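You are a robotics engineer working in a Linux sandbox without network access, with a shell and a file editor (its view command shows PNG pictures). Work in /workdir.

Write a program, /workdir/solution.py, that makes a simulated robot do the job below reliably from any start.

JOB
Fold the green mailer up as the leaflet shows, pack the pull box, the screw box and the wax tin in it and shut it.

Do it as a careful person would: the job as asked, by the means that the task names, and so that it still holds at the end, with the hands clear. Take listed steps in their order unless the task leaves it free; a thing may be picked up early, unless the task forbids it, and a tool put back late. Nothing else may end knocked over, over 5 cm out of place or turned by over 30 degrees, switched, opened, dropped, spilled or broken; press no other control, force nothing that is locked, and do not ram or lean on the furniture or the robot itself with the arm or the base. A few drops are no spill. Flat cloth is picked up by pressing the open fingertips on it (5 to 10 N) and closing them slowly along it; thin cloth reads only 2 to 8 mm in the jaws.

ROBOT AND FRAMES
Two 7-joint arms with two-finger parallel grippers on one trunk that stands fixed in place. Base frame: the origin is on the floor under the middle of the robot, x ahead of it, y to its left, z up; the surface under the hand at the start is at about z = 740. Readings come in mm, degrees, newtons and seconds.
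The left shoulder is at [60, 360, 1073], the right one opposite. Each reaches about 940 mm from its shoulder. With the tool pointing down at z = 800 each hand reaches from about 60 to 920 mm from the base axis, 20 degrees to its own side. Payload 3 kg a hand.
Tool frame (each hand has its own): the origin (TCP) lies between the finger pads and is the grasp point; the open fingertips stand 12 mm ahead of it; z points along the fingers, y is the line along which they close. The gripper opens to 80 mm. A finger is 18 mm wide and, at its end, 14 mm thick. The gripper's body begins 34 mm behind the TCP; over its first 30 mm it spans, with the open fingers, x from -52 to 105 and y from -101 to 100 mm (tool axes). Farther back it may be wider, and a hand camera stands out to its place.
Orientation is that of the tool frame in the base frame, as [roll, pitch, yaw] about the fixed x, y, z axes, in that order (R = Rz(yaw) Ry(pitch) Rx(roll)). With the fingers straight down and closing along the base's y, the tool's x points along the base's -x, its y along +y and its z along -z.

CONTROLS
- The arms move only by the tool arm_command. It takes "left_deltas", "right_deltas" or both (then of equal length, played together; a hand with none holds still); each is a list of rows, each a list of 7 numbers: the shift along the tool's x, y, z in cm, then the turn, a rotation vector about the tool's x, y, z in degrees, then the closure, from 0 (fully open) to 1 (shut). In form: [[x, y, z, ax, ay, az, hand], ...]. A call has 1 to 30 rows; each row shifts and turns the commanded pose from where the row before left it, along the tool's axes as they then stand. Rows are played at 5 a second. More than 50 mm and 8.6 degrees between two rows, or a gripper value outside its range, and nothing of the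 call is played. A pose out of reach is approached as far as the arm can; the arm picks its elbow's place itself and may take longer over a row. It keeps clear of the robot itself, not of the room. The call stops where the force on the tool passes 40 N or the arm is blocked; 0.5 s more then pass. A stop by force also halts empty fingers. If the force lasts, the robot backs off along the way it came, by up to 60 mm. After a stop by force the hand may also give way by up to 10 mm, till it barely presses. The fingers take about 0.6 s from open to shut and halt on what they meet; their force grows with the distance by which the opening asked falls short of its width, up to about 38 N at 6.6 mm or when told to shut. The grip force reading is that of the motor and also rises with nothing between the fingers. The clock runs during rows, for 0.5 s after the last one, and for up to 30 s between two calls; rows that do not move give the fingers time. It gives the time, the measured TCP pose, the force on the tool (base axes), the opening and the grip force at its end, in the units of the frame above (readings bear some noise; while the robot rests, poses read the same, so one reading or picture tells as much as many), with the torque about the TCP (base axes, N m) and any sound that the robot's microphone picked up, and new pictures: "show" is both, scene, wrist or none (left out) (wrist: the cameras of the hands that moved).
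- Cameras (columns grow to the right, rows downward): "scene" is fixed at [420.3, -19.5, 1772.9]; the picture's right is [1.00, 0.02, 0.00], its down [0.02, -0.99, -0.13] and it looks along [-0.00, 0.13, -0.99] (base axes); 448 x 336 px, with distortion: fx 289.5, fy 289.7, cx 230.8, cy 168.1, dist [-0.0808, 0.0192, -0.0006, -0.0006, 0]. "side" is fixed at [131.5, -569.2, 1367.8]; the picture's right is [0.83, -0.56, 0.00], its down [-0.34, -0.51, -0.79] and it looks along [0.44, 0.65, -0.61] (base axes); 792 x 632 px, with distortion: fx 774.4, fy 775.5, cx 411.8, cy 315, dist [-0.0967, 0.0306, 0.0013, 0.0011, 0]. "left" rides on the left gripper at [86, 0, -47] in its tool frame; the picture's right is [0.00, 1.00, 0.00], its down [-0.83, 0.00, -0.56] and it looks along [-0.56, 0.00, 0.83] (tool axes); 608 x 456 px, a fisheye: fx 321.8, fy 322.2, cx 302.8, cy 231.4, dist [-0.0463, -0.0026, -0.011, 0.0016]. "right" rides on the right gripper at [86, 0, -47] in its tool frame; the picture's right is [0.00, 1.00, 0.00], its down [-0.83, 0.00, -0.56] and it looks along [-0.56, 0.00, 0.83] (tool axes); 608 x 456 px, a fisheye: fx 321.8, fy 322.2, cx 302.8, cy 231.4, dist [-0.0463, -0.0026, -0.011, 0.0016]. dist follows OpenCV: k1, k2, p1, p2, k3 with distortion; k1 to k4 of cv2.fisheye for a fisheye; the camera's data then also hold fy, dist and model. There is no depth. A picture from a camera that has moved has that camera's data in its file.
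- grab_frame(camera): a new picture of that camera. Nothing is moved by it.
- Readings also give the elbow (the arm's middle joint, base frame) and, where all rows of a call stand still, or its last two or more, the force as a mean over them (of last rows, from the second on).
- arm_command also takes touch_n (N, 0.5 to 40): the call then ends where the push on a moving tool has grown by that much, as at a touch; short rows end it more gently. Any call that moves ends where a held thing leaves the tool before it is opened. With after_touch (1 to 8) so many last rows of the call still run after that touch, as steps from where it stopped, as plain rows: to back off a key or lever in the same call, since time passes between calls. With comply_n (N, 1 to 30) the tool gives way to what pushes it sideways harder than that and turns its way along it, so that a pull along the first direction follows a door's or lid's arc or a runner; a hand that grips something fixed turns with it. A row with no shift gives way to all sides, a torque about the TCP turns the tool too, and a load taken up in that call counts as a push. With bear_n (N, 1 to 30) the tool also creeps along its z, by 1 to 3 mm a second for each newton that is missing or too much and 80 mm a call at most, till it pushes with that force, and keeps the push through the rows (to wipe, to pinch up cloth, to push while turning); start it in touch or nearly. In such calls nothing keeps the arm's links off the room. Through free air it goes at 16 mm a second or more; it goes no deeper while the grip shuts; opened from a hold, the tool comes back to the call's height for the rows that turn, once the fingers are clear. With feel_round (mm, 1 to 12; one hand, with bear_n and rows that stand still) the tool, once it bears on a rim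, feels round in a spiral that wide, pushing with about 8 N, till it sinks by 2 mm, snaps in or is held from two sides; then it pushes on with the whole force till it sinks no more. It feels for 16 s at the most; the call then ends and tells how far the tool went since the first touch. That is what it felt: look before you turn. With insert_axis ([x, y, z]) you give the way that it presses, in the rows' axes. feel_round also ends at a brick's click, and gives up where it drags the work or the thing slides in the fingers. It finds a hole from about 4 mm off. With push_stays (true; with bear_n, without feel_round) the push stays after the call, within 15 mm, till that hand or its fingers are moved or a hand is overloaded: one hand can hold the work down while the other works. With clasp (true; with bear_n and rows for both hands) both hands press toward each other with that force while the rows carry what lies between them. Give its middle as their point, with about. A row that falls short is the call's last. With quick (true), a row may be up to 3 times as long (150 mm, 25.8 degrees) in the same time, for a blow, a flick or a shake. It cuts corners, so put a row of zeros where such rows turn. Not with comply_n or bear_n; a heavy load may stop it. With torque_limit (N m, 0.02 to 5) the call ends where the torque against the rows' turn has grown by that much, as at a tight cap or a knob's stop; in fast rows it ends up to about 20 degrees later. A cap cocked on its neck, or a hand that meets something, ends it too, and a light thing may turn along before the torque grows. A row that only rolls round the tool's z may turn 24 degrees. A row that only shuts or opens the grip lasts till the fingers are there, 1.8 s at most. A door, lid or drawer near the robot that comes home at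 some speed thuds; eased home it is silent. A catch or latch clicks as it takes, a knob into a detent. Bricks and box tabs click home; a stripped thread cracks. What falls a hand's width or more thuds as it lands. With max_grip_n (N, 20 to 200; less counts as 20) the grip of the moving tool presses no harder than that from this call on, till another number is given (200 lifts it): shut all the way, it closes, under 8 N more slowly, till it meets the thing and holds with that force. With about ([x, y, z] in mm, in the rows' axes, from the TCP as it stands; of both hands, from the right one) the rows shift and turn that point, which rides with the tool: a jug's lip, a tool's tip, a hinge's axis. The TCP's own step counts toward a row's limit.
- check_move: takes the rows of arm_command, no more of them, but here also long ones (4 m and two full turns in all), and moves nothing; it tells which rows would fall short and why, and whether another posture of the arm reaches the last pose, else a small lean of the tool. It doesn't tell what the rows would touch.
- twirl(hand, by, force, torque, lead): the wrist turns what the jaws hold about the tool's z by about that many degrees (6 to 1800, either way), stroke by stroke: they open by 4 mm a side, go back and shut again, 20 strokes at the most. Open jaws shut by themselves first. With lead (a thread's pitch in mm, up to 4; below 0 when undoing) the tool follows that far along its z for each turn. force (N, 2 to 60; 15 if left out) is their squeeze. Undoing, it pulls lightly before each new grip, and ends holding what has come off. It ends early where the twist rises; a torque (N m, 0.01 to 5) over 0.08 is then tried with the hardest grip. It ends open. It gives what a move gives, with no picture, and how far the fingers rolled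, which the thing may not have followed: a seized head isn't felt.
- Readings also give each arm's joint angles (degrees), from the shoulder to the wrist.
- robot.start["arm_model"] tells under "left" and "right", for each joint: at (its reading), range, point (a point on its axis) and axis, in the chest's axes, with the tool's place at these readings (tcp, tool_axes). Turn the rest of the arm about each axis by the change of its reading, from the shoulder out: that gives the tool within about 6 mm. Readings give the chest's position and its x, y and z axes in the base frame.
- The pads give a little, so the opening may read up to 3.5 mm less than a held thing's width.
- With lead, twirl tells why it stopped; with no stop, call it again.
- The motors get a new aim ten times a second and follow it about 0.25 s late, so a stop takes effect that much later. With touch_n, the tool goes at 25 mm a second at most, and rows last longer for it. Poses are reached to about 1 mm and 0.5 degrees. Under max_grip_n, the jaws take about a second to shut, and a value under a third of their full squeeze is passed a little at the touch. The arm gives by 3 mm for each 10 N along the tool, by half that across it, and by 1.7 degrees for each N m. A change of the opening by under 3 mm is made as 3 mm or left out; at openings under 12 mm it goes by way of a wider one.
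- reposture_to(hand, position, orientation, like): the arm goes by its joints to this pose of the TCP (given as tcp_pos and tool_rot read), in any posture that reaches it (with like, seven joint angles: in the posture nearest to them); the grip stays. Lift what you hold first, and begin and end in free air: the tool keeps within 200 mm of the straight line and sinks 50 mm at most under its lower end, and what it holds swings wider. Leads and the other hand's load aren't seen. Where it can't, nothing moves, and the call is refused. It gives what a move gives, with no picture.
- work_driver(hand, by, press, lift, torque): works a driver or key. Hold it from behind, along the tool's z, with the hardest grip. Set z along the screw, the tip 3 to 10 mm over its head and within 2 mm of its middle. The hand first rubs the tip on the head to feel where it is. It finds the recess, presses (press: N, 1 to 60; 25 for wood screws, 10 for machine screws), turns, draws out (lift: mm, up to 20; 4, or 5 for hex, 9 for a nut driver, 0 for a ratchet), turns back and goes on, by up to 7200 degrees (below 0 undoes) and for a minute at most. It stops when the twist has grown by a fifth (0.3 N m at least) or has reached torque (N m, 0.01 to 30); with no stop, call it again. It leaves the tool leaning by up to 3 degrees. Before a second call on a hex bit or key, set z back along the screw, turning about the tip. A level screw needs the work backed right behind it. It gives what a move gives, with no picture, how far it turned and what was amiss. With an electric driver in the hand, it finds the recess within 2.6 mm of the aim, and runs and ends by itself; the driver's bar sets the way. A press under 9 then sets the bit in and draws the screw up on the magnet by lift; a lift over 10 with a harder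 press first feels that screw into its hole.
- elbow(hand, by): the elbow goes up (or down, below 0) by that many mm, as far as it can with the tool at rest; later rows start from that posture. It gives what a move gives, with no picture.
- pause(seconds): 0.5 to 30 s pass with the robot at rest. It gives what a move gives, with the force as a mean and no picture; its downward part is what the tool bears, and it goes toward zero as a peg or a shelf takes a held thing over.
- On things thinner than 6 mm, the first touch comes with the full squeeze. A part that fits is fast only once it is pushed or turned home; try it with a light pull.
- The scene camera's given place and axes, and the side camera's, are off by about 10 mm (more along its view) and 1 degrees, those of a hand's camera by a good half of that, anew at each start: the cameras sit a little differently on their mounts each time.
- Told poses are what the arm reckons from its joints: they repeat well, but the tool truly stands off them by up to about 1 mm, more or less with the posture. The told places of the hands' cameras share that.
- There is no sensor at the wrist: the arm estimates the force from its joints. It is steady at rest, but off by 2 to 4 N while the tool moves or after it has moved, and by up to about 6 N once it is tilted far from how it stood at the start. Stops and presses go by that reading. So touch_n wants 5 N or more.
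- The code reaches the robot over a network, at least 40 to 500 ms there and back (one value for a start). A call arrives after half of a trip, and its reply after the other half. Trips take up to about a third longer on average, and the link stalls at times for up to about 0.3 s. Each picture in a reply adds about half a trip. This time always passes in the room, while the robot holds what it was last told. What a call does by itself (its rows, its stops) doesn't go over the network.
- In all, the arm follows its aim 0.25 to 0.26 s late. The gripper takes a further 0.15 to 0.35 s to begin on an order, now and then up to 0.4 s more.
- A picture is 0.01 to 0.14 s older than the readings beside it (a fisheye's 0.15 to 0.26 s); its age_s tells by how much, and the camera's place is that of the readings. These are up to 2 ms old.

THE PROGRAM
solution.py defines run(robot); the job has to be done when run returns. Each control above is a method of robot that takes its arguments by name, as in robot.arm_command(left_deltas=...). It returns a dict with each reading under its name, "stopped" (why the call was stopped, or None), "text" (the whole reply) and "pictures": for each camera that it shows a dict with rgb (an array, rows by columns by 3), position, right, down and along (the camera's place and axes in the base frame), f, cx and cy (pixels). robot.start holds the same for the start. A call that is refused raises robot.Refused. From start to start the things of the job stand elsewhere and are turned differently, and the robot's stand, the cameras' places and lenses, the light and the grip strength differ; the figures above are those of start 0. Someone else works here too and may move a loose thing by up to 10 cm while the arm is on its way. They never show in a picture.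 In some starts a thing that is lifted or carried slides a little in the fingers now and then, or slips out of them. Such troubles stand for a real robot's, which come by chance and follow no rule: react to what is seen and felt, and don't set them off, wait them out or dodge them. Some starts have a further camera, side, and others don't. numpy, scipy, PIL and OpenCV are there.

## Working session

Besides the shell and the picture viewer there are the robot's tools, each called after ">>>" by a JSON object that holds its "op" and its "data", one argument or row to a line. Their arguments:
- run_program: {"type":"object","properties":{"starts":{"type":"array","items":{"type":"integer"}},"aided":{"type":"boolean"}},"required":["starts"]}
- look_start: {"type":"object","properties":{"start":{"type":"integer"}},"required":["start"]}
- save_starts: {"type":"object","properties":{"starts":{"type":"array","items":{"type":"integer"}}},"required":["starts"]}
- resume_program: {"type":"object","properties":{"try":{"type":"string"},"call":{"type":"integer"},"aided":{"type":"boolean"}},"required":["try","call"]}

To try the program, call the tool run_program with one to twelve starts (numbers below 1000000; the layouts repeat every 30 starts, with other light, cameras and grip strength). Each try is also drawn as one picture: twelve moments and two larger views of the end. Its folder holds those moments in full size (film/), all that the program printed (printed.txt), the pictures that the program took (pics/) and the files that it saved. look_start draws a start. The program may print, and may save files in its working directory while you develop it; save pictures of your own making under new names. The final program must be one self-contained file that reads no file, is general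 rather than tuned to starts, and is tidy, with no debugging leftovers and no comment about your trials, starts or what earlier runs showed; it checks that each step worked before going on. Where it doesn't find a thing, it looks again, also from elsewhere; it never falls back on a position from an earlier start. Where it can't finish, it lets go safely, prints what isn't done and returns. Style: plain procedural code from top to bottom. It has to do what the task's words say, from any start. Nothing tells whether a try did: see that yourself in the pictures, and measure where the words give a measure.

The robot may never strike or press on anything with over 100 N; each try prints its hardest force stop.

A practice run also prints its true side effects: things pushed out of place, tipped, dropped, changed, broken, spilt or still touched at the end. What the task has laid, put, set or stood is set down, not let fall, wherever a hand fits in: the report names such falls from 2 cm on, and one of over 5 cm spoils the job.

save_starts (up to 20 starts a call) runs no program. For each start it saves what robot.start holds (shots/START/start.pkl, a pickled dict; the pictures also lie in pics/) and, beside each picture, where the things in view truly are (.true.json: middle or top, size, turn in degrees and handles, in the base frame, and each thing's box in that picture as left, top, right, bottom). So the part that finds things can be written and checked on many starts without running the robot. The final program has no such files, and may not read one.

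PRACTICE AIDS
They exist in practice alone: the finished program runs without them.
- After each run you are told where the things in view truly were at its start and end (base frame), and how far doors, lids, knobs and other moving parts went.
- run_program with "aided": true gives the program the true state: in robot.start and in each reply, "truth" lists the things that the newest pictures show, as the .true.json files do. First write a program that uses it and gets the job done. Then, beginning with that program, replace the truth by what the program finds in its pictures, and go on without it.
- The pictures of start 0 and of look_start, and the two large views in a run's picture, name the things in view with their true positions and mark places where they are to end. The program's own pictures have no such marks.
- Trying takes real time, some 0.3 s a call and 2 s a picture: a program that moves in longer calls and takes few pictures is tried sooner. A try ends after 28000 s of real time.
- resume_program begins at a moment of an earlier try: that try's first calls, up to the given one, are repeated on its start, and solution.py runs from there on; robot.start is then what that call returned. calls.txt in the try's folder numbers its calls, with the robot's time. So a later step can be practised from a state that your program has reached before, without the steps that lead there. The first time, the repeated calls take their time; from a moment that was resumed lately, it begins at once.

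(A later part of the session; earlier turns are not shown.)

View /workdir/view/scenes0.png

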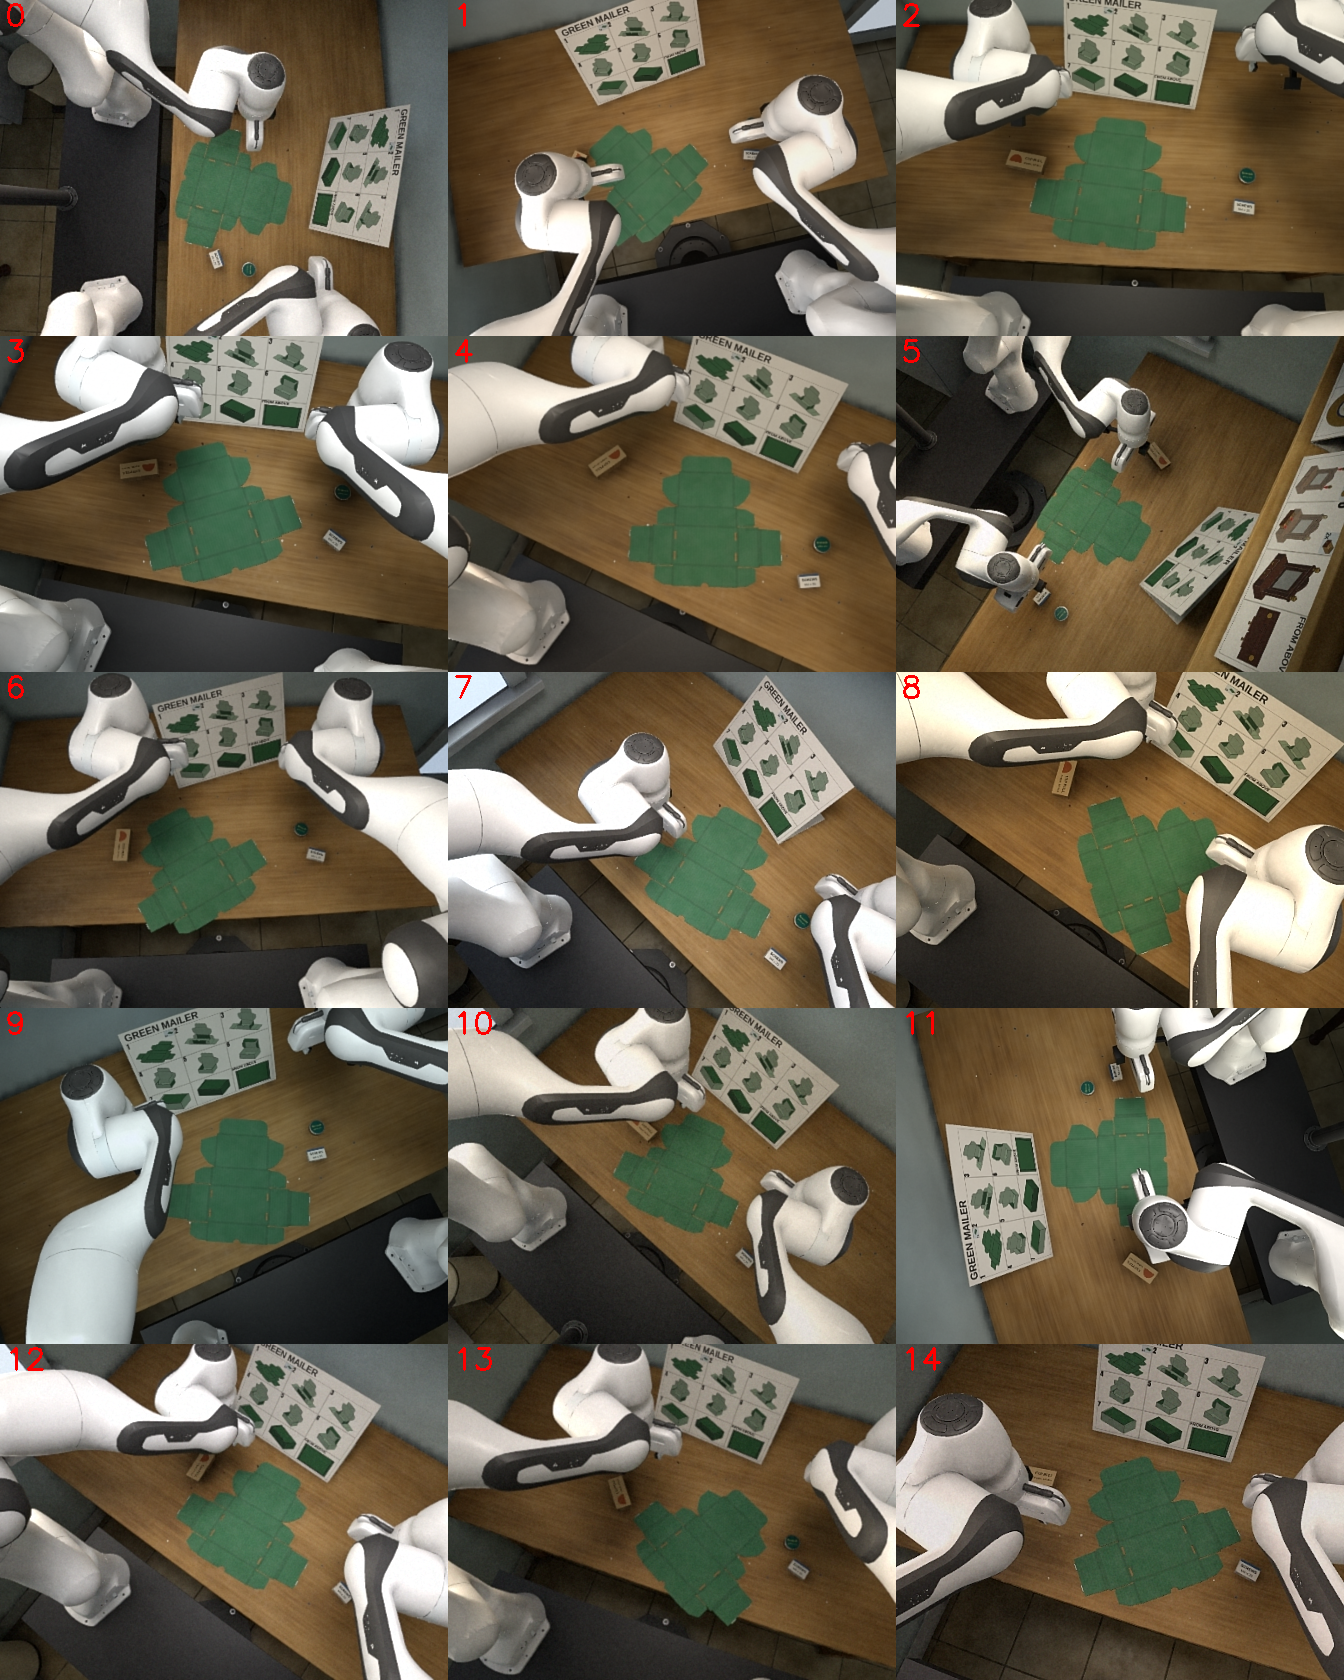

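View /workdir/view/scenes1.png

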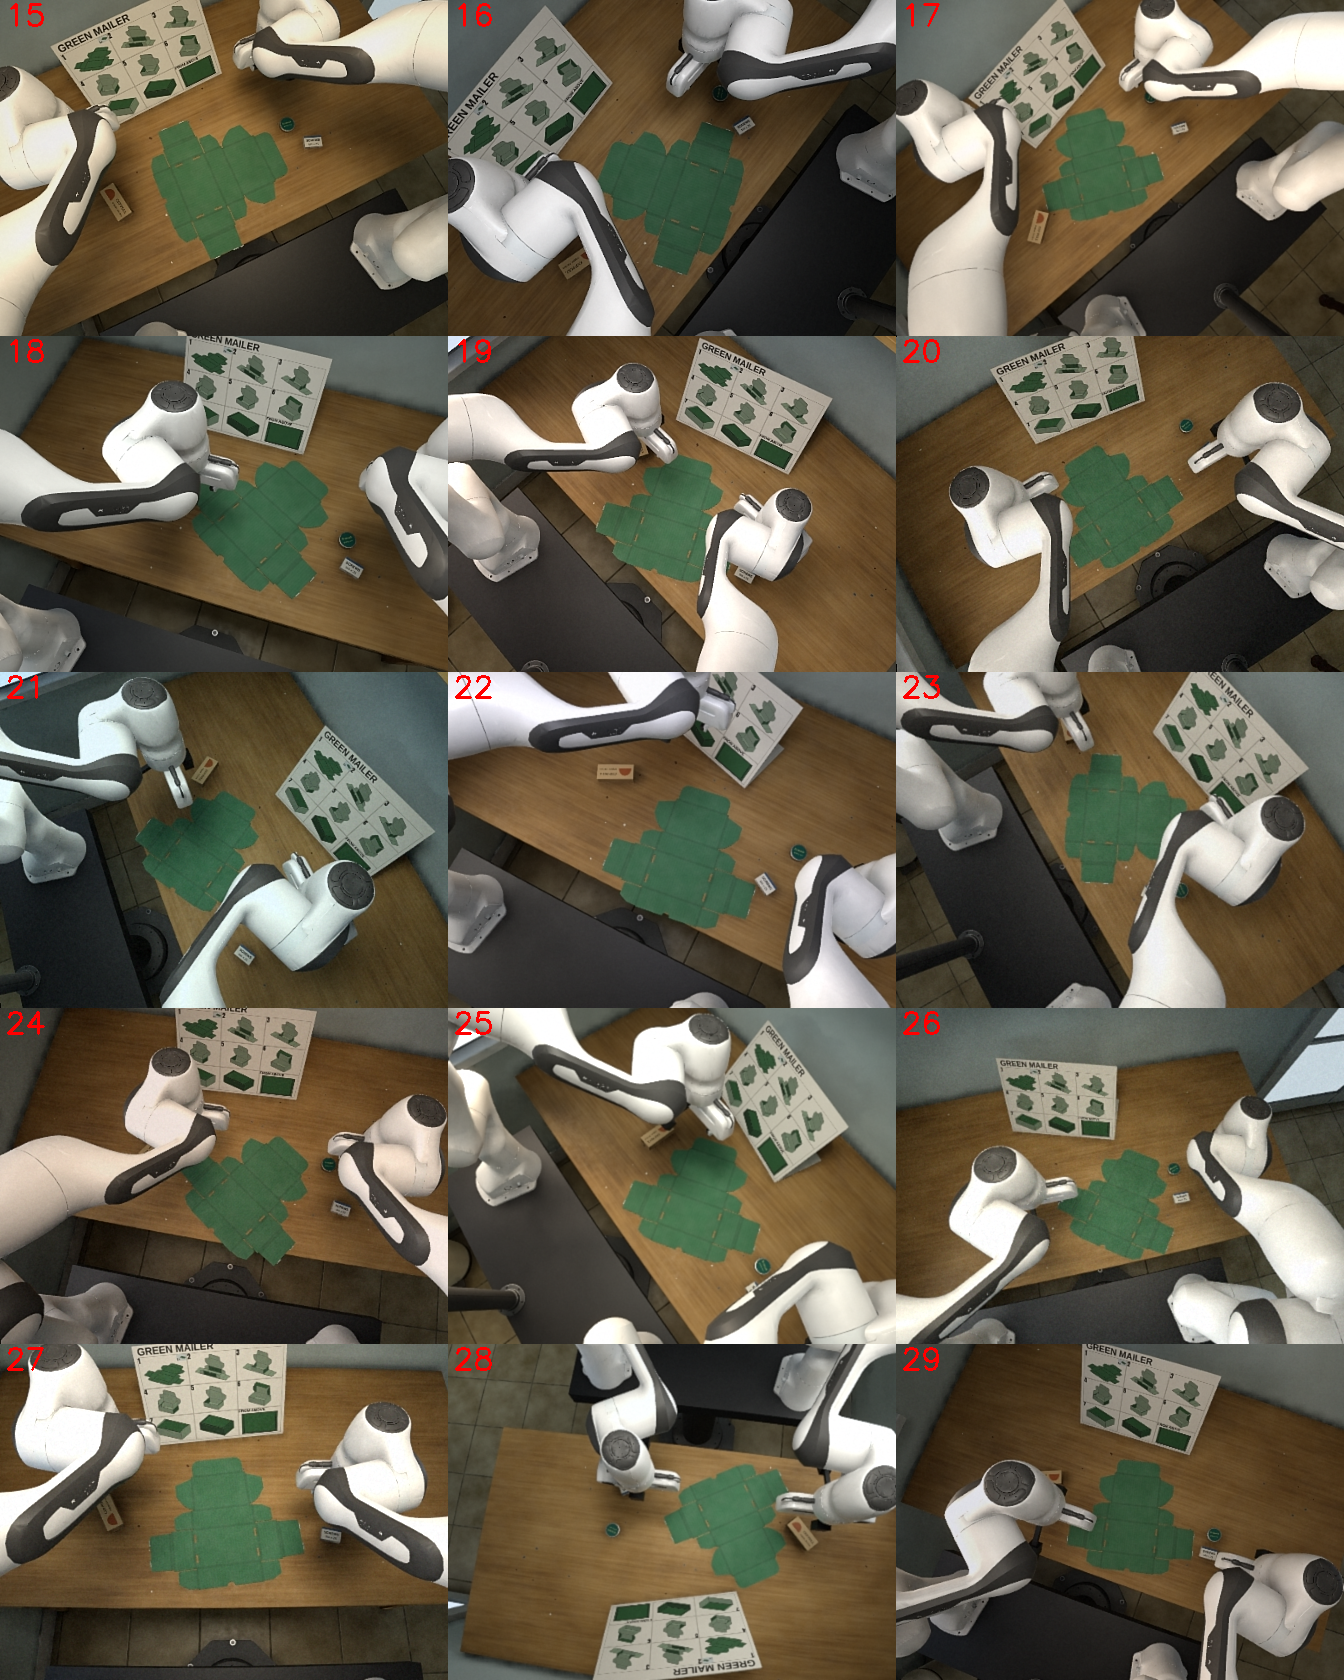

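```bash
cd /workdir; mkdir -p dev; cat > dev/lib0.py <<'EOF'
import numpy as np, cv2, json, pickle
from scipy.spatial.transform import Rotation as Rot

S = {}
def rpy2R(r): return Rot.from_euler('xyz', r, degrees=True).as_matrix()
def unit(v):
    v = np.asarray(v, float); return v / np.linalg.norm(v)
def frame(z, x):
    z = unit(z); x = np.asarray(x, float); x = unit(x - z * (x @ z))
    return np.column_stack([x, np.cross(z, x), z])
def init(robot):
    S['robot'] = robot; S['last'] = robot.start
    S['grip'] = {h: 1 - robot.start[h + '_width'] / 80 for h in ('left', 'right')}
    S['grip'] = {h: float(np.clip(g, 0, 1)) for h, g in S['grip'].items()}
def pose(h):
    r = S['last']; return np.array(r[h + '_tcp_pos'], float), rpy2R(r[h + '_tool_rot'])
def go(h, p, R=None, g=None, step=40, astep=8, **kw):
    p0, R0 = pose(h)
    if R is None: R = R0
    if g is not None: S['grip'][h] = g
    rv = Rot.from_matrix(R0.T @ R).as_rotvec()
    p = np.asarray(p, float)
    n = int(max(1, np.ceil(np.linalg.norm(p - p0) / step), np.ceil(np.degrees(np.linalg.norm(rv)) / astep)))
    rows = []; Rc = R0
    for i in range(n):
        rows.append([*(Rc.T @ (p - p0) / n / 10), *np.degrees(rv / n), S['grip'][h]])
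        Rc = Rc @ Rot.from_rotvec(rv / n).as_matrix()
    rows = [[float(v) for v in r] for r in rows]
    for i in range(0, n, 30):
        r = S['robot'].arm_command(**{h + '_deltas': rows[i:i + 30]}, **kw)
        S['last'] = r
        if r['stopped']: print('stopped', r['stopped']); break
    return r
def snap(cam, name):
    r = S['robot'].grab_frame(camera=cam)
    p = r['pictures'][cam]
    pickle.dump((p, r.get('truth')), open(name + '.pkl', 'wb'))
    return p
EOF
cat dev/lib0.py > solution.py; cat >> solution.py <<'EOF'
def camlook(h, campos, target, down):
    a = unit(np.array(target, float) - campos)
    d = np.array(down, float); d = unit(d - a * (d @ a))
    r = np.cross(d, a)
    C = np.column_stack([r, d, a])
    Ct = np.column_stack([[0, 1, 0], [-.829, 0, -.559], [-.559, 0, .829]])
    R = Rot.from_matrix(C @ Ct.T).as_matrix()
    return np.array(campos) - R @ np.array([86, 0, -47.]), R
def run(robot):
    init(robot)
    print(robot.start['truth'])
    print([m for m in dir(robot) if not m.startswith('__')])
    r = go('right', [500, -400, 1050])
    print(r['text']); print(r.keys())
    # leaflet
    c = np.array([810, 34, 873.]); yaw = np.radians(-7)
    u = np.array([np.cos(yaw), np.sin(yaw), 0]); v = np.array([-u[1], u[0], 0])
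    nrm = unit(-u * 0.85 + np.array([0, 0, 0.53]))
    upl = np.cross(nrm, -v) * 1
    if upl[2] < 0: upl = -upl
    for i, (a, b, d) in enumerate([(0, 0, 260), (130, 60, 160), (0, 60, 160), (-130, 60, 160), (130, -10, 160), (0, -10, 160), (-130, -10, 160)]):
        t = c + v * a + upl * b
        p, R = camlook('left', t + nrm * d, t, upl)
        r = go('left', p, R)
        print(p, r['left_tcp_pos'])
        snap('left', f'leaf{i}')
    go('left', [500, 150, 1050], frame([0, 0, -1], [-1, 0, 0]))
    for i, (x, y, z) in enumerate([(440, 80, 1100), (380, 220, 930), (380, 88, 930), (380, -40, 930), (560, 70, 930)]):
        p, R = camlook('left', np.array([x, y, z], float), [x, y, 740], [1, 0, 0])
        r = go('left', p, R)
        print(p, r['left_tcp_pos'])
        snap('left', f'blank{i}')
    print(r.get('truth'))
EOF
```

```text
(no output)
```

>>> {"op": "run_program", "data": {
  "starts": [2],
  "aided": true
}}

```text
start 2: the program ran to its end; ended at 31 s after 26 calls; force stops 0; side effects: none; picture: runs/003_start2/film.png
truly, at the start (base frame, mm): green mailer middle [380.0, 88.0, 741.0], turned -95.0 degrees; pull box middle [494.0, 335.0, 753.0], turned -100.0 degrees; green mailer inside top [384.0, 88.0, 743.0], turned -95.0 degrees; screw box middle [386.0, -291.0, 748.0], turned -98.0 degrees; wax tin middle [480.0, -307.0, 749.0], turned -96.0 degrees; green mailer left lid wing middle [560.0, 176.0, 741.0], turned to 0.0 degrees (shut 90.0, open 0.0); green mailer left back ear middle [474.0, 195.0, 741.0], turned to 0.0 degrees (shut 90.0, open 0.0); green mailer left inner wall middle [396.0, 276.0, 741.0], turned to 0.0 degrees (shut 90.0, open 0.0); green mailer left wall top middle [394.0, 244.0, 741.0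], turned to 0.0 degrees (shut 90.0, open 0.0); green mailer left outer wall middle [391.0, 211.0, 741.0], turned to -0.0 degrees (shut 90.0, open 0.0); green mailer lid middle [550.0, 73.0, 741.0], turned to -0.0 degrees (shut 90.0, open 0.0); green mailer back wall middle [466.0, 81.0, 741.0], turned to -0.0 degrees (shut 90.0, open 0.0); green mailer tuck flap middle [630.0, 66.0, 741.0], turned to -0.0 degrees (shut 90.0, open 0.0); green mailer left front ear middle [306.0, 210.0, 741.0], turned to -0.0 degrees (shut 90.0, open 0.0); green mailer right lid wing middle [541.0, -30.0, 741.0], turned to 0.0 degrees (shut 90.0, open 0.0); mailer leaflet middle [824.0, 32.0, 873.0], turned -97.0 degrees
truly, at the end (base frame, mm): green mailer middle [380.0, 88.0, 741.0], turned -95.0 degrees; pull box middle [494.0, 335.0, 753.0], turned -100.0 degrees; green mailer inside top [384.0, 88.0, 743.0], turned -95.0 degrees; screw box middle [386.0, -291.0, 748.0], turned -98.0 degrees; wax tin middle [480.0, -307.0, 749.0], turned -96.0 degrees; green mailer tuck flap middle [630.0, 66.0, 741.0], turned to -0.0 degrees (shut 90.0, open 0.0); green mailer lid middle [550.0, 73.0, 741.0], turned to -0.0 degrees (shut 90.0, open 0.0); green mailer left lid wing middle [560.0, 176.0, 741.0], turned to 0.0 degrees (shut 90.0, open 0.0); green mailer right lid wing middle [541.0, -30.0, 741.0], turned to 0.0 degrees (shut 90.0, open 0.0); green mailer back wall middle [466.0, 81.0, 741.0], turned to -0.0 degrees (shut 90.0, open 0.0); green mailer left back ear middle [474.0, 195.0, 741.0], turned to 0.0 degrees (shut 90.0, open 0.0); green mailer right back ear middle [454.0, -34.0, 741.0], turned to 0.0 degrees (shut 90.0, open 0.0); mailer leaflet middle [824.0, 32.0,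 873.0], turned -97.0 degrees; green mailer left outer wall middle [391.0, 211.0, 741.0], turned to -0.0 degrees (shut 90.0, open 0.0); green mailer right outer wall middle [369.0, -34.0, 741.0], turned to -0.0 degrees (shut 90.0, open 0.0); green mailer left wall top middle [394.0, 244.0, 741.0], turned to 0.0 degrees (shut 90.0, open 0.0)
truly, parts that move: green mailer left lid wing turns from 90 (shut) to 0 (open) degrees: 0 at the start, 0 to 0 on the way, 0 at the end; green mailer left back ear turns from 90 (shut) to 0 (open) degrees: 0 at the start, 0 to 0 on the way, 0 at the end; green mailer left inner wall turns from 90 (shut) to 0 (open) degrees: 0 at the start, 0 to 0 on the way, 0 at the end; green mailer left wall top turns from 90 (shut) to 0 (open) degrees: 0 at the start, 0 to 0 on the way, 0 at the end; green mailer left outer wall turns from 90 (shut) to 0 (open) degrees: -0 at the start, -0 to -0 on the way, -0 at the end; green mailer lid turns from 90 (shut) to 0 (open) degrees: -0 at the start, -0 to -0 on the way, -0 at the end; green mailer back wall turns from 90 (shut) to 0 (open) degrees: -0 at the start, -0 to -0 on the way, -0 at the end; green mailer tuck flap turns from 90 (shut) to 0 (open) degrees: -0 at the start, -0 to -0 on the way, -0 at the end
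42.0, 86.0], 'yaw': -95.0}, {'name': 'screw box', 'centre': [386.0, -291.0, 748.0], 'size': [56.0, 36.0, 17.0], 'yaw': -98.0, 'tilt': 0, 'foot_top_z': [740.0, 757.0]}, {'name': 'wax tin', 'centre': [480.0, -307.0, 749.0], 'size': [49.0, 49.0, 18.0], 'yaw': -96.0, 'tilt': 0, 'foot_top_z': [740.0, 758.0]}, {'name': 'green mailer tuck flap', 'centre': [630.0, 66.0, 741.0], 'handles': [[648.0, 65.0, 741.0]], 'moves': 'turns', 'axis': [-0.09, -1.0, 0.0], 'pivot': [604.0, 68.0, 741.0], 'now': -0.0, 'shut_open': [90.0, 0.0]}, {'name': 'green mailer lid', 'centre': [550.0, 73.0, 741.0], 'moves': 'turns', 'axis': [-0.09, -1.0, 0.0], 'pivot': [495.0, 78.0, 741.0], 'now': -0.0, 'shut_open': [90.0, 0.0]}, {'name': 'green mailer left lid wing', 'centre': [560.0, 176.0, 741.0], 'handles': [[573.0, 196.0, 741.0]], 'moves': 'turns', 'axis': [1.0, -0.09, 0.0], 'pivot': [555.0, 155.0, 741.0], 'now': 0.0, 'shut_open': [90.0, 0.0]}, {'name': 'green mailer right lid wing', 'centre': [541.0, -30.0, 741.0], 'handles': [[551.0, -51.0, 741.0]], 'moves': 'turns', 'axis': [-1.0, 0.09, 0.0], 'pivot': [541.0, -8.0, 741.0], 'now': 0.0, 'shut_open': [90.0, 0.0]}, {'name': 'green mailer back wall', 'centre': [466.0, 81.0, 741.0], 'moves': 'turns', 'axis': [-0.09, -1.0, 0.0], 'pivot': [436.0, 83.0, 741.0], 'now': -0.0, 'shut_open': [90.0, 0.0]}, {'name': 'green mailer left back ear', 'centre': [474.0, 195.0, 741.0], 'handles': [[472.0, 215.0, 741.0]], 'moves': 'turns', 'axis': [1.0, -0.09, 0.0], 'pivot': [474.0, 170.0, 741.0], 'now': 0.0, 'shut_open': [90.0, 0.0]}, {'name': 'green mailer right back ear', 'centre': [454.0, -34.0, 741.0], 'handles': [[448.0, -53.0, 741.0]], 'moves': 'turns', 'axis': [-1.0, 0.09, 0.0], 'pivot': [458.0, -9.0, 741.0], 'now': 0.0, 'shut_open': [90.0, 0.0]}, {'name': 'mailer leaflet',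 'centre': [824.0, 32.0, 873.0], 'size': [420.0, 193.0, 265.0], 'yaw': -97.0, 'tilt': 0, 'foot_top_z': [740.0, 1005.0]}, {'name': 'green mailer left outer wall', 'centre': [391.0, 211.0, 741.0], 'moves': 'turns', 'axis': [1.0, -0.09, 0.0], 'pivot': [388.0, 181.0, 741.0], 'now': -0.0, 'shut_open': [90.0, 0.0]}, {'name': 'green mailer right outer wall', 'centre': [369.0, -34.0, 741.0], 'moves': 'turns', 'axis': [-1.0, 0.09, 0.0], 'pivot': [372.0, -5.0, 741.0], 'now': -0.0, 'shut_open': [90.0, 0.0]}, {'name': 'green mailer left wall top', 'centre': [394.0, 244.0, 741.0], 'moves': 'turns', 'axis': [1.0, -0.09, 0.0], 'pivot': [393.0, 240.0, 741.0], 'now': 0.0, 'shut_open': [90.0, 0.0]}]
```

```bash
cd /workdir; ls -R runs/003_start2 | head -70; cut -c1-1500 runs/003_start2/printed.txt | tail -n +2 | head -60; cat runs/003_start2/calls.txt | cut -c1-200 | head
```

```text
runs/003_start2:
blank0.pkl
blank1.pkl
blank2.pkl
blank3.pkl
blank4.pkl
calls.txt
film
film.png
leaf0.pkl
leaf1.pkl
leaf2.pkl
leaf3.pkl
leaf4.pkl
leaf5.pkl
leaf6.pkl
pics
printed.txt
solution.py

runs/003_start2/film:
00_0s.png
01_0s.png
02_7s.png
03_7s.png
04_13s.png
05_13s.png
06_21s.png
07_21s.png
08_27s.png
09_27s.png
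10_31s.png
11_31s.png

runs/003_start2/pics:
000_left.json
000_left.png
000_right.json
000_right.png
000_scene.json
000_scene.png
000_side.json
000_side.png
003_left.json
003_left.png
006_left.json
006_left.png
008_left.json
008_left.png
010_left.json
010_left.png
013_left.json
013_left.png
015_left.json
015_left.png
017_left.json
017_left.png
021_left.json
021_left.png
023_left.json
023_left.png
026_left.json
026_left.png
028_left.json
028_left.png
030_left.json
030_left.png
['Refused', '_answer', '_n', 'start']
time_s: 1.6
left_tcp_pos: [554.4, 265.1, 994.2]
left_tool_rot: [-180.0, 0.0, 180.0]
left_force: [0.4, 2.5, -1.8]
left_torque: [-0.2, 0.02, 0.05]
left_width: 79.9
left_grip_force: 0.0
left_joint angles: [8.6, -1.9, 2.3, 133.0, 0.1, 48.9, 10.8]
left_elbow: [130.1, 346.1, 1391.8]
right_tcp_pos: [500.2, -399.7, 1050.3]
right_tool_rot: [179.9, 0.1, 180.0]
right_force: [-0.3, 0.9, 0.4]
right_torque: [-0.03, -0.07, -0.06]
right_width: 79.9
right_grip_force: 0.1
right_joint angles: [-0.8, -16.9, -4.3, 140.2, -1.3, 56.6, -4.1]
right_elbow: [46.8, -366.1, 1399.1]
right joints allow a turn about the tool's z of: [130.0, -250.0]
chest position: [0.2, 0.2, 1073.2]
chest axes: [[1.0, -0.0001, -0.0002], [0.0001, 1.0, -0.0001], [0.0002, 0.0001, 1.0]]
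dict_keys(['stopped', 'text', 'time_s', 'left_tcp_pos', 'left_tool_rot', 'left_force', 'left_torque', 'left_width', 'left_grip_force', 'left_joint angles', 'left_elbow', 'right_tcp_pos', 'right_tool_rot', 'right_force', 'right_torque', 'right_width', 'right_grip_force', 'right_joint angles', 'right_elbow', "right joints allow a turn about the tool's z of", 'chest position', 'chest axes', 'truth', 'pictures'])
[ 687.98133401   48.98200833 1002.71681552] [687.9, 49.7, 1002.8]
[ 819.55716033  163.80280557 1000.72020688] [819.0, 161.4, 1000.7]
[ 803.71414569   34.77180586 1000.72020688] [804.4, 36.5, 1000.7]
[ 787.87113105  -94.25919385 1000.72020688] [787.7, -95.0, 1001.6]
[782.79613881 168.31649146 941.32109967] [783.6, 167.5, 940.3]
[766.95312417  39.28549175 941.32109967] [766.3, 41.6, 941.1]
[751.11010953 -89.74550797 941.32109967] [751.0, -89.2, 940.7]
[ 485.02725922   80.         1012.95089933] [484.9, 80.4, 1013.7]
[425.02725922 220.         842.95089933] [424.9, 218.7, 842.5]
[425.02725922  88.         842.95089933] [425.3, 87.7, 843.7]
[425.02725922 -40.         842.95089933] [424.7, -40.1, 842.9]
[605.02725922  70.         842.95089933] [605.6, 70.1, 842.9]
[{'name': 'green mailer', 'centre': [380.0, 88.0, 741.0], 'size': [186.0, 113.0, 3.0], 'yaw': -95.0, 'tilt': 0, 'foot_top_z': [740.0, 743.0]}, {'name': 'pull box', 'centre': [494.0, 335.0, 753.0], 'size': [110.0, 48.0, 27.0], 'yaw': -100.0, 'tilt': 0, 'foot_top_z': [740.0, 767.0]}, {'name': 'green mailer inside', 'top': [384.0, 88.0, 743.0], 'size': [142.0, 86.0], 'yaw': -95.0}, {'name': 'screw box', 'centre': [386.0, -291.0, 748.0], 'size': [56.0, 36.0, 17.0], 'yaw': -98.0, 'tilt': 0, 'foot_top_z': [740.0, 757.0]}, {'name': 'wax tin', 'centre': [480.0, -307.0, 749.0], 'size': [49.0, 49.0, 18.0], 'yaw': -96.0,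 'tilt': 0, 'foot_top_z': [740.0, 758.0]}, {'name': 'green mailer tuck flap', 'centre': [630.0, 66.0, 741.0], 'handles': [[648.0, 65.0, 741.0]], 'moves': 'turns', 'axis': [-0.09, -1.0, 0.0], 'pivot': [604.0, 68.0, 741.0], 'now': -0.0, 'shut_open': [90.0, 0.0]}, {'name': 'green mailer lid', 'centre': [550.0, 73.0, 741.0], 'moves': 'turns', 'axis': [-0.09, -1.0, 0.0], 'pivot': [495.0, 78.0, 741.0], 'now': -0.0, 'shut_open': [90.0, 0.0]}, {'name': 'green mailer left lid wing', 'centre': [560.0, 176.0, 741.0], 'handles': [[573.0, 196.0, 741.0]], 'moves': 'turns', 'axis': [1.0, -0.09, 0.0], 'pivot': [555.0, 155.0, 741.0], 'now': 0.0, 'shut_open': [90.0, 0.0]}, {'name': 'green mailer right lid wing', 'centre': [541.0, -30.0, 741.0], 'handles': [[551.0, -51.0, 741.0]], 'moves': 'turns', 'axis': [-1.0, 0.09, 0.0], 'pivot': [541.0, -8.0, 741.0], 'now': 0.0, 'shut_open': [90.0, 0.
1 1.6 s arm_command
2 4.4 s arm_command
3 4.6 s grab_frame
4 7.1 s arm_command
5 7.2 s grab_frame
6 8.8 s arm_command
7 8.9 s grab_frame
8 10.4 s arm_command
9 10.6 s grab_frame
10 13.5 s arm_command
```

```bash
cd /workdir; cat > dev/cam.py <<'EOF'
import numpy as np, cv2, pickle
def project(c, P):
    P = np.asarray(P, float); d = P - c['position']
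    x, y, z = d @ c['right'], d @ c['down'], d @ c['along']
    k = c['dist']
    if c['model'] == 'fisheye':
        r = np.hypot(x, y) + 1e-9; t = np.arctan2(r, z)
        s = t * (1 + k[0]*t**2 + k[1]*t**4 + k[2]*t**6 + k[3]*t**8) / r
        a, b = x*s, y*s
    else:
        x, y = x/z, y/z; r2 = x*x+y*y; s = 1 + k[0]*r2 + k[1]*r2**2 + k[4]*r2**3
        a = x*s + 2*k[2]*x*y + k[3]*(r2+2*x*x); b = y*s + k[2]*(r2+2*y*y) + 2*k[3]*x*y
    return np.stack([c['f']*a + c['cx'], c['fy']*b + c['cy']], -1)
def rect(c, o, u, v, ur, vr, s):
    a = np.arange(ur[0], ur[1], 1/s); b = np.arange(vr[0], vr[1], 1/s)
    P = np.asarray(o,float) + a[None,:,None]*np.asarray(u,float) + b[:,None,None]*np.asarray(v,float)
    m = project(c, P).astype(np.float32)
    return cv2.remap(np.ascontiguousarray(c['rgb'][:,:,::-1]), m[...,0], m[...,1], cv2.INTER_CUBIC)
EOF
python3 -c "
import sys; sys.path.insert(0,'dev')
from cam import *
c = np.array([810, 34, 873.]); yaw = np.radians(-7)
u = np.array([np.cos(yaw), np.sin(yaw), 0]); v = np.array([-u[1], u[0], 0])
n=-u*0.85+np.array([0,0,.53]); n/=np.linalg.norm(n); up=np.cross(n,-v)
if up[2]<0: up=-up
ims=[]
for i,(a,b) in enumerate([(0,0),(130,60),(0,60),(-130,60),(130,-10),(0,-10),(-130,-10)]):
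    p,_=pickle.load(open(f'runs/003_start2/leaf{i}.pkl','rb'))
    if i==0: cv2.imwrite('view/leaf0.png',rect(p,c,-v,-up,(-230,230),(-170,170),2))
    else: ims.append(rect(p,c+v*a+up*(b-(0 if i<4 else 20)),-v,-up,(-80,80),(-65,65),3))
cv2.imwrite('view/leaf1.png',np.vstack([np.hstack(ims[:3]),np.hstack(ims[3:])]))
"
```

```text
(no output)
```

View /workdir/view/leaf0.png

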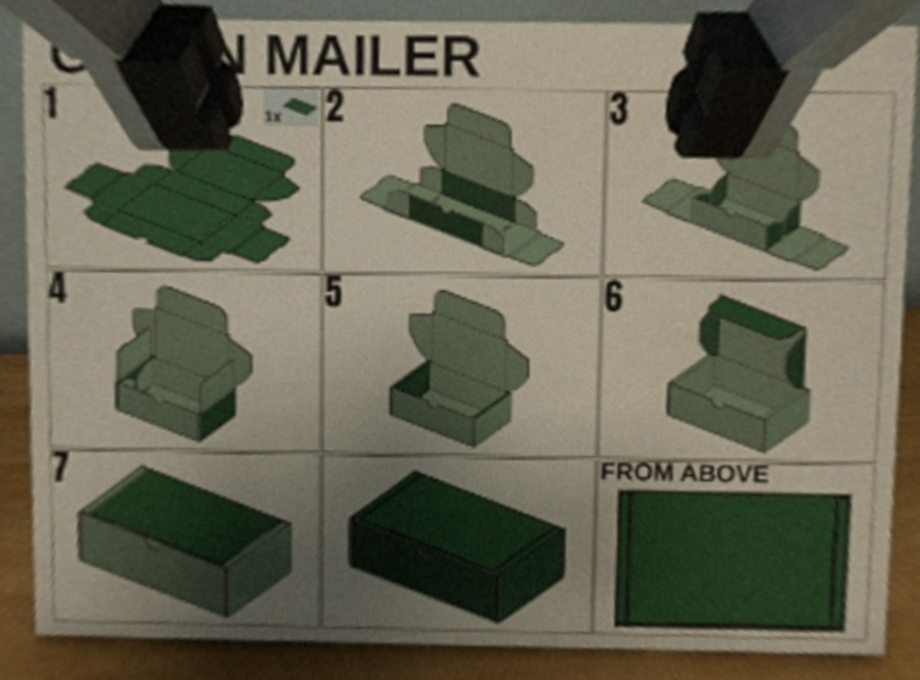

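View /workdir/view/leaf1.png

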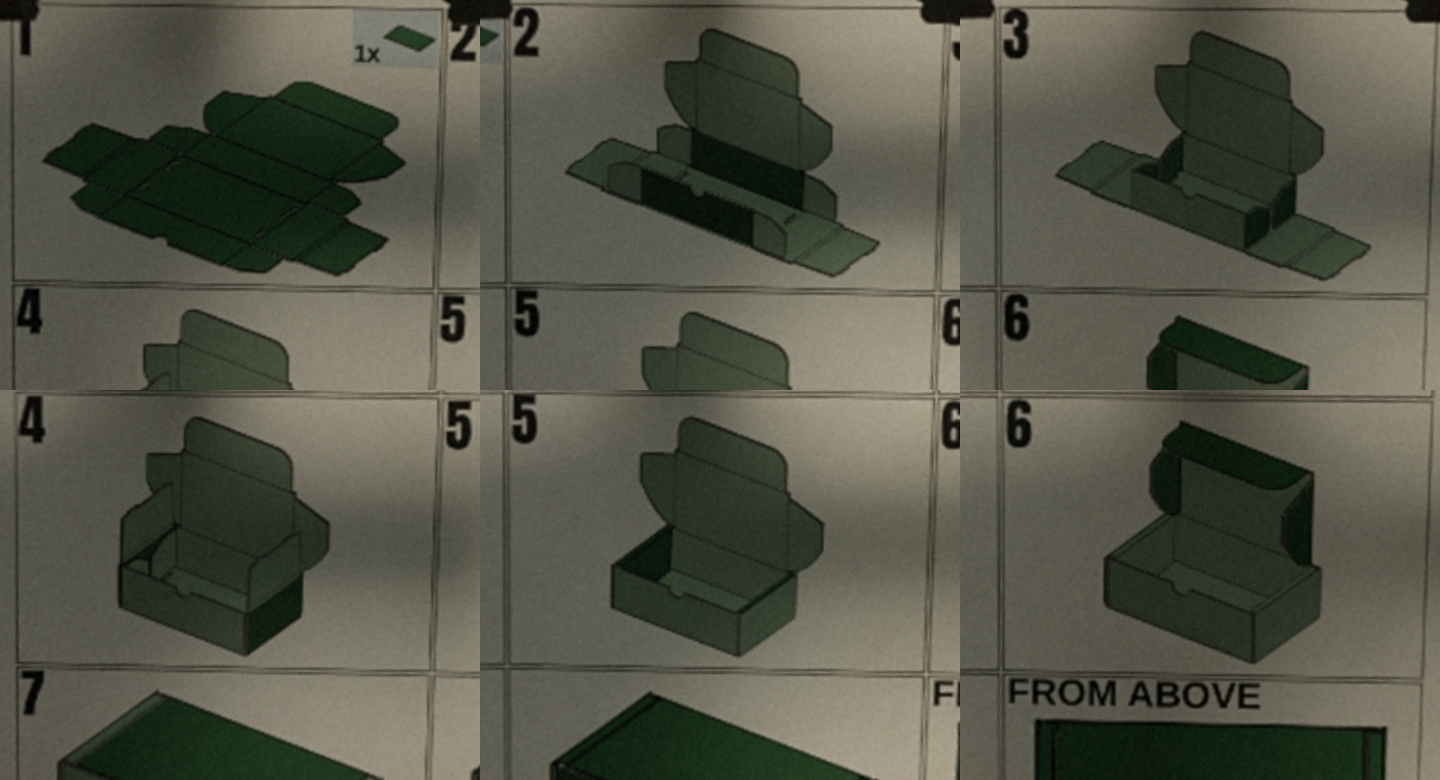

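```bash
cd /workdir; python3 -c "
import sys; sys.path.insert(0,'dev')
from cam import *
c = np.array([380, 88, 743.]); yaw = np.radians(-4.9)
u = np.array([np.cos(yaw), np.sin(yaw), 0]); v = np.array([-u[1], u[0], 0])
def grid(im,ur,vr,s):
    im=np.clip(im.astype(float)*1.5,0,255).astype(np.uint8)
    for a in range(int(np.ceil(ur[0]/20)*20),int(ur[1]),20):
        x=int((a-ur[0])*s); cv2.line(im,(x,0),(x,10),(255,255,255),1); cv2.putText(im,str(a),(x-12,22),0,.4,(255,255,255))
        for b in range(int(np.ceil(vr[0]/20)*20),int(vr[1]),20):
            cv2.circle(im,(x,int((b-vr[0])*s)),1,(0,255,255),-1)
    for b in range(int(np.ceil(vr[0]/20)*20),int(vr[1]),20):
        y=int((b-vr[0])*s); cv2.putText(im,str(b),(2,y+4),0,.4,(255,255,255))
    return im
p,_=pickle.load(open(f'runs/003_start2/blank0.pkl','rb'))
cv2.imwrite('view/b0.png',grid(rect(p,c,u,-v,(-140,300),(-235,235),2.4),(-140,300),(-235,235),2.4))
p,_=pickle.load(open(f'runs/003_start2/blank1.pkl','rb'))
cv2.imwrite('view/b1.png',grid(rect(p,c,u,-v,(-130,130),(-235,-20),4.5),(-130,130),(-235,-20),4.5))
"
```

```text
(no output)
```

View /workdir/view/b0.png

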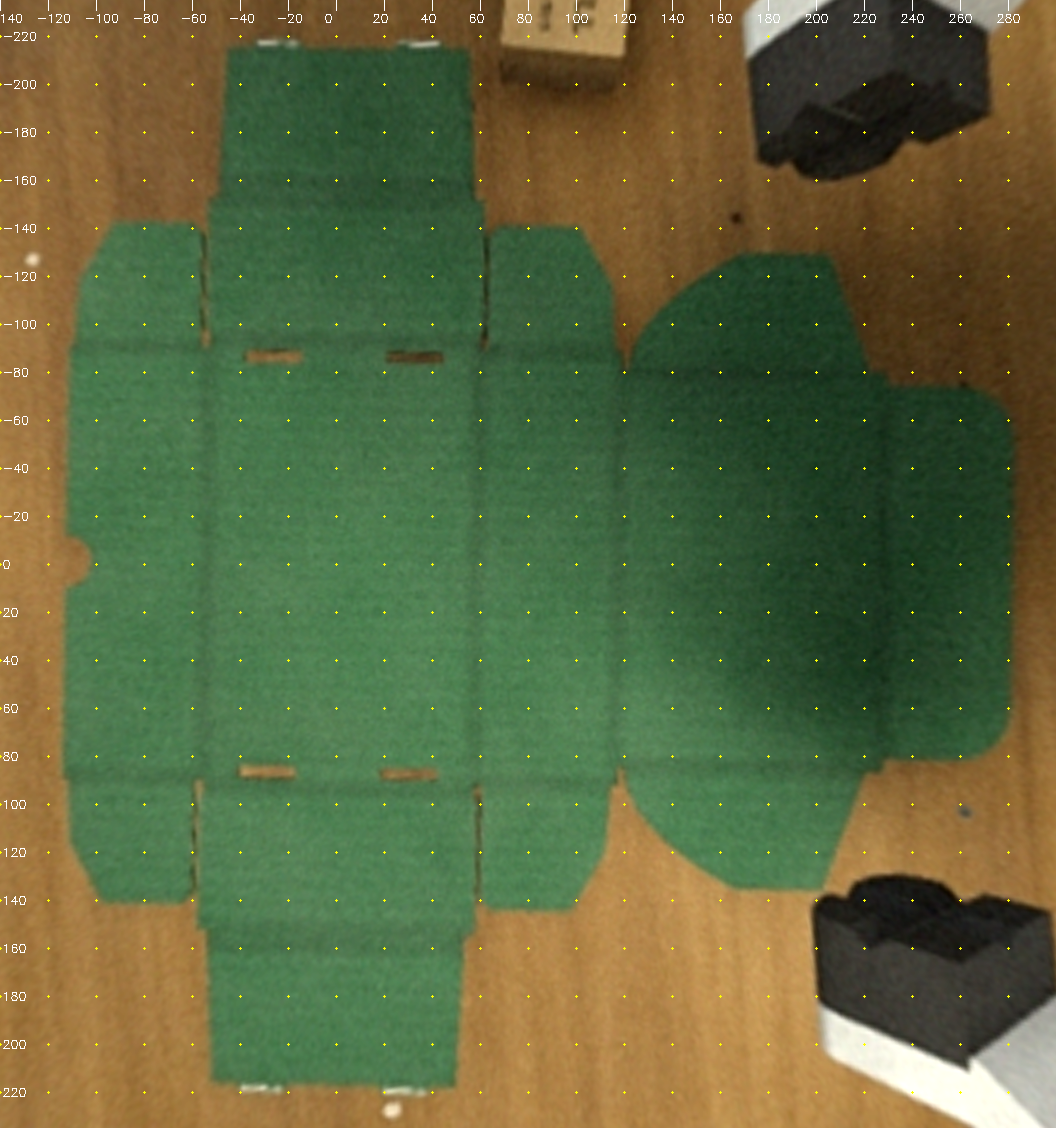

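View /workdir/view/b1.png

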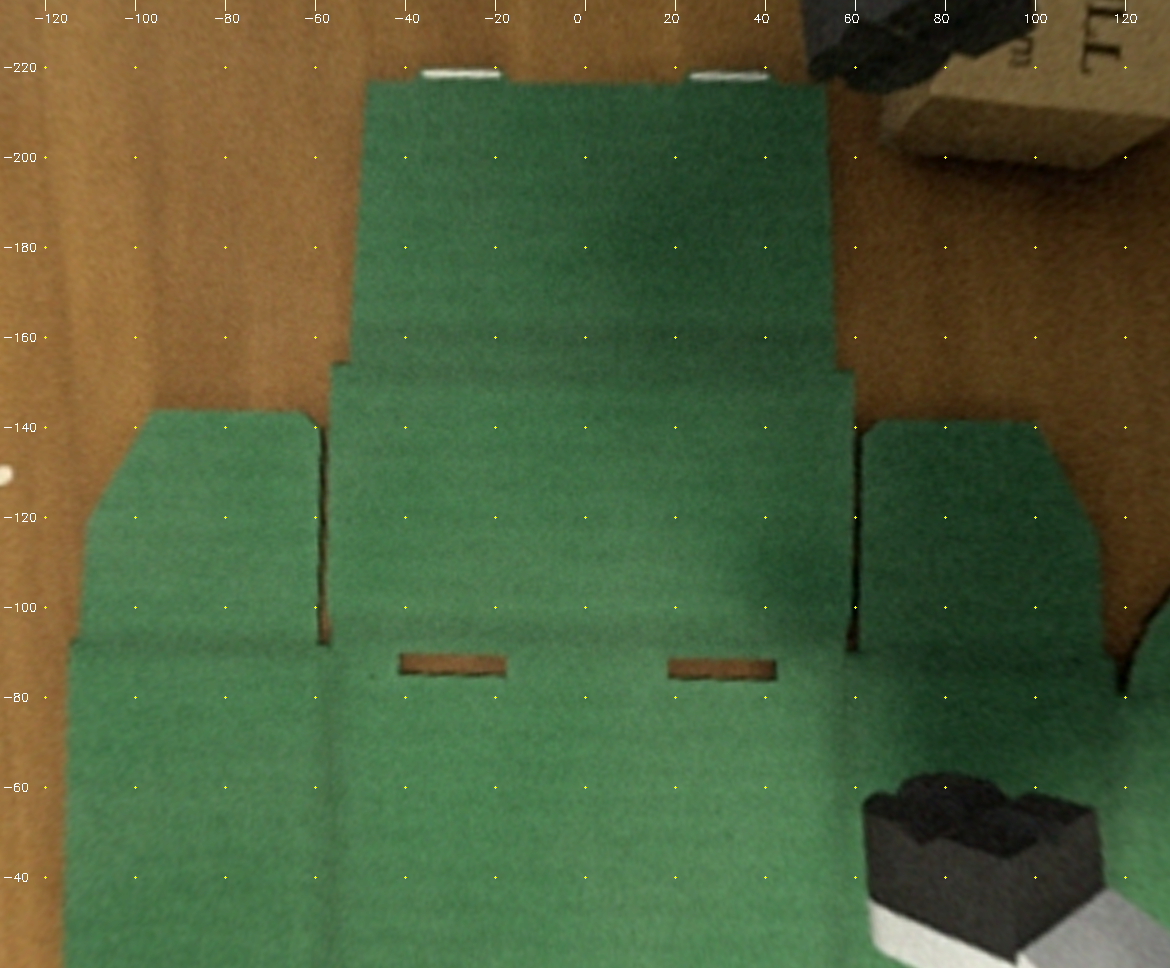

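```bash
cd /workdir; cat >> dev/lib0.py <<'EOF'
def camlook(h, campos, target, down):
    campos = np.array(campos, float)
    a = unit(np.array(target, float) - campos)
    d = np.array(down, float); d = unit(d - a * (d @ a))
    r = np.cross(d, a)
    C = np.column_stack([r, d, a])
    Ct = np.column_stack([[0, 1, 0], [-.829, 0, -.559], [-.559, 0, .829]])
    R = Rot.from_matrix(C @ Ct.T).as_matrix()
    return np.array(campos) - R @ np.array([86, 0, -47.]), R
EOF
cat dev/lib0.py > solution.py; cat >> solution.py <<'EOF'
def run(robot):
    init(robot)
    P = np.array([480, -60, 950.])
    go('right', [480, -200, 1000])
    p, R = camlook('left', P + [0, 260, 40], P + [0, 0, 40], [0, 0, -1])
    p, R = camlook('left', P + [0, 260, 40], P + [0, 0, 40], [0, 0, 1])
    print(p, R)
    r = go('left', p, R); print(r['left_tcp_pos'], r['left_tool_rot'], r['left_joint angles'])
    out = []
    for i, (x, g) in enumerate([([-1, 0, 0], 1), ([0, -1, 0], 1), ([0, -1, 0], 0)]):
        r = go('right', P, frame([0, 0, -1], x), g)
        r = S['last'] = robot.pause(seconds=1)
        print(r['right_tcp_pos'], r['right_tool_rot'], r['right_width'])
        out.append((snap('left', f'h{i}'), pose('right')))
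    P2 = P + [0, 130, 45]
    for i, (x, g) in enumerate([([0, -1, 0], .6), ([-1, 0, 0], 1)]):
        go('right', P, frame([0, 0, -1], x), g)
        r = go('right', P2 + [0, -40 * i, 0], frame([0, 0, -1], x), g)
        r = S['last'] = robot.pause(seconds=1)
        print(r['right_tcp_pos'], r['right_tool_rot'], r['right_width'])
        out.append((snap('left', f'h{i}'), pose('right')))
        go('right', P)
    pickle.dump(out, open('hand.pkl', 'wb'))
EOF
```

```text
(no output)
```

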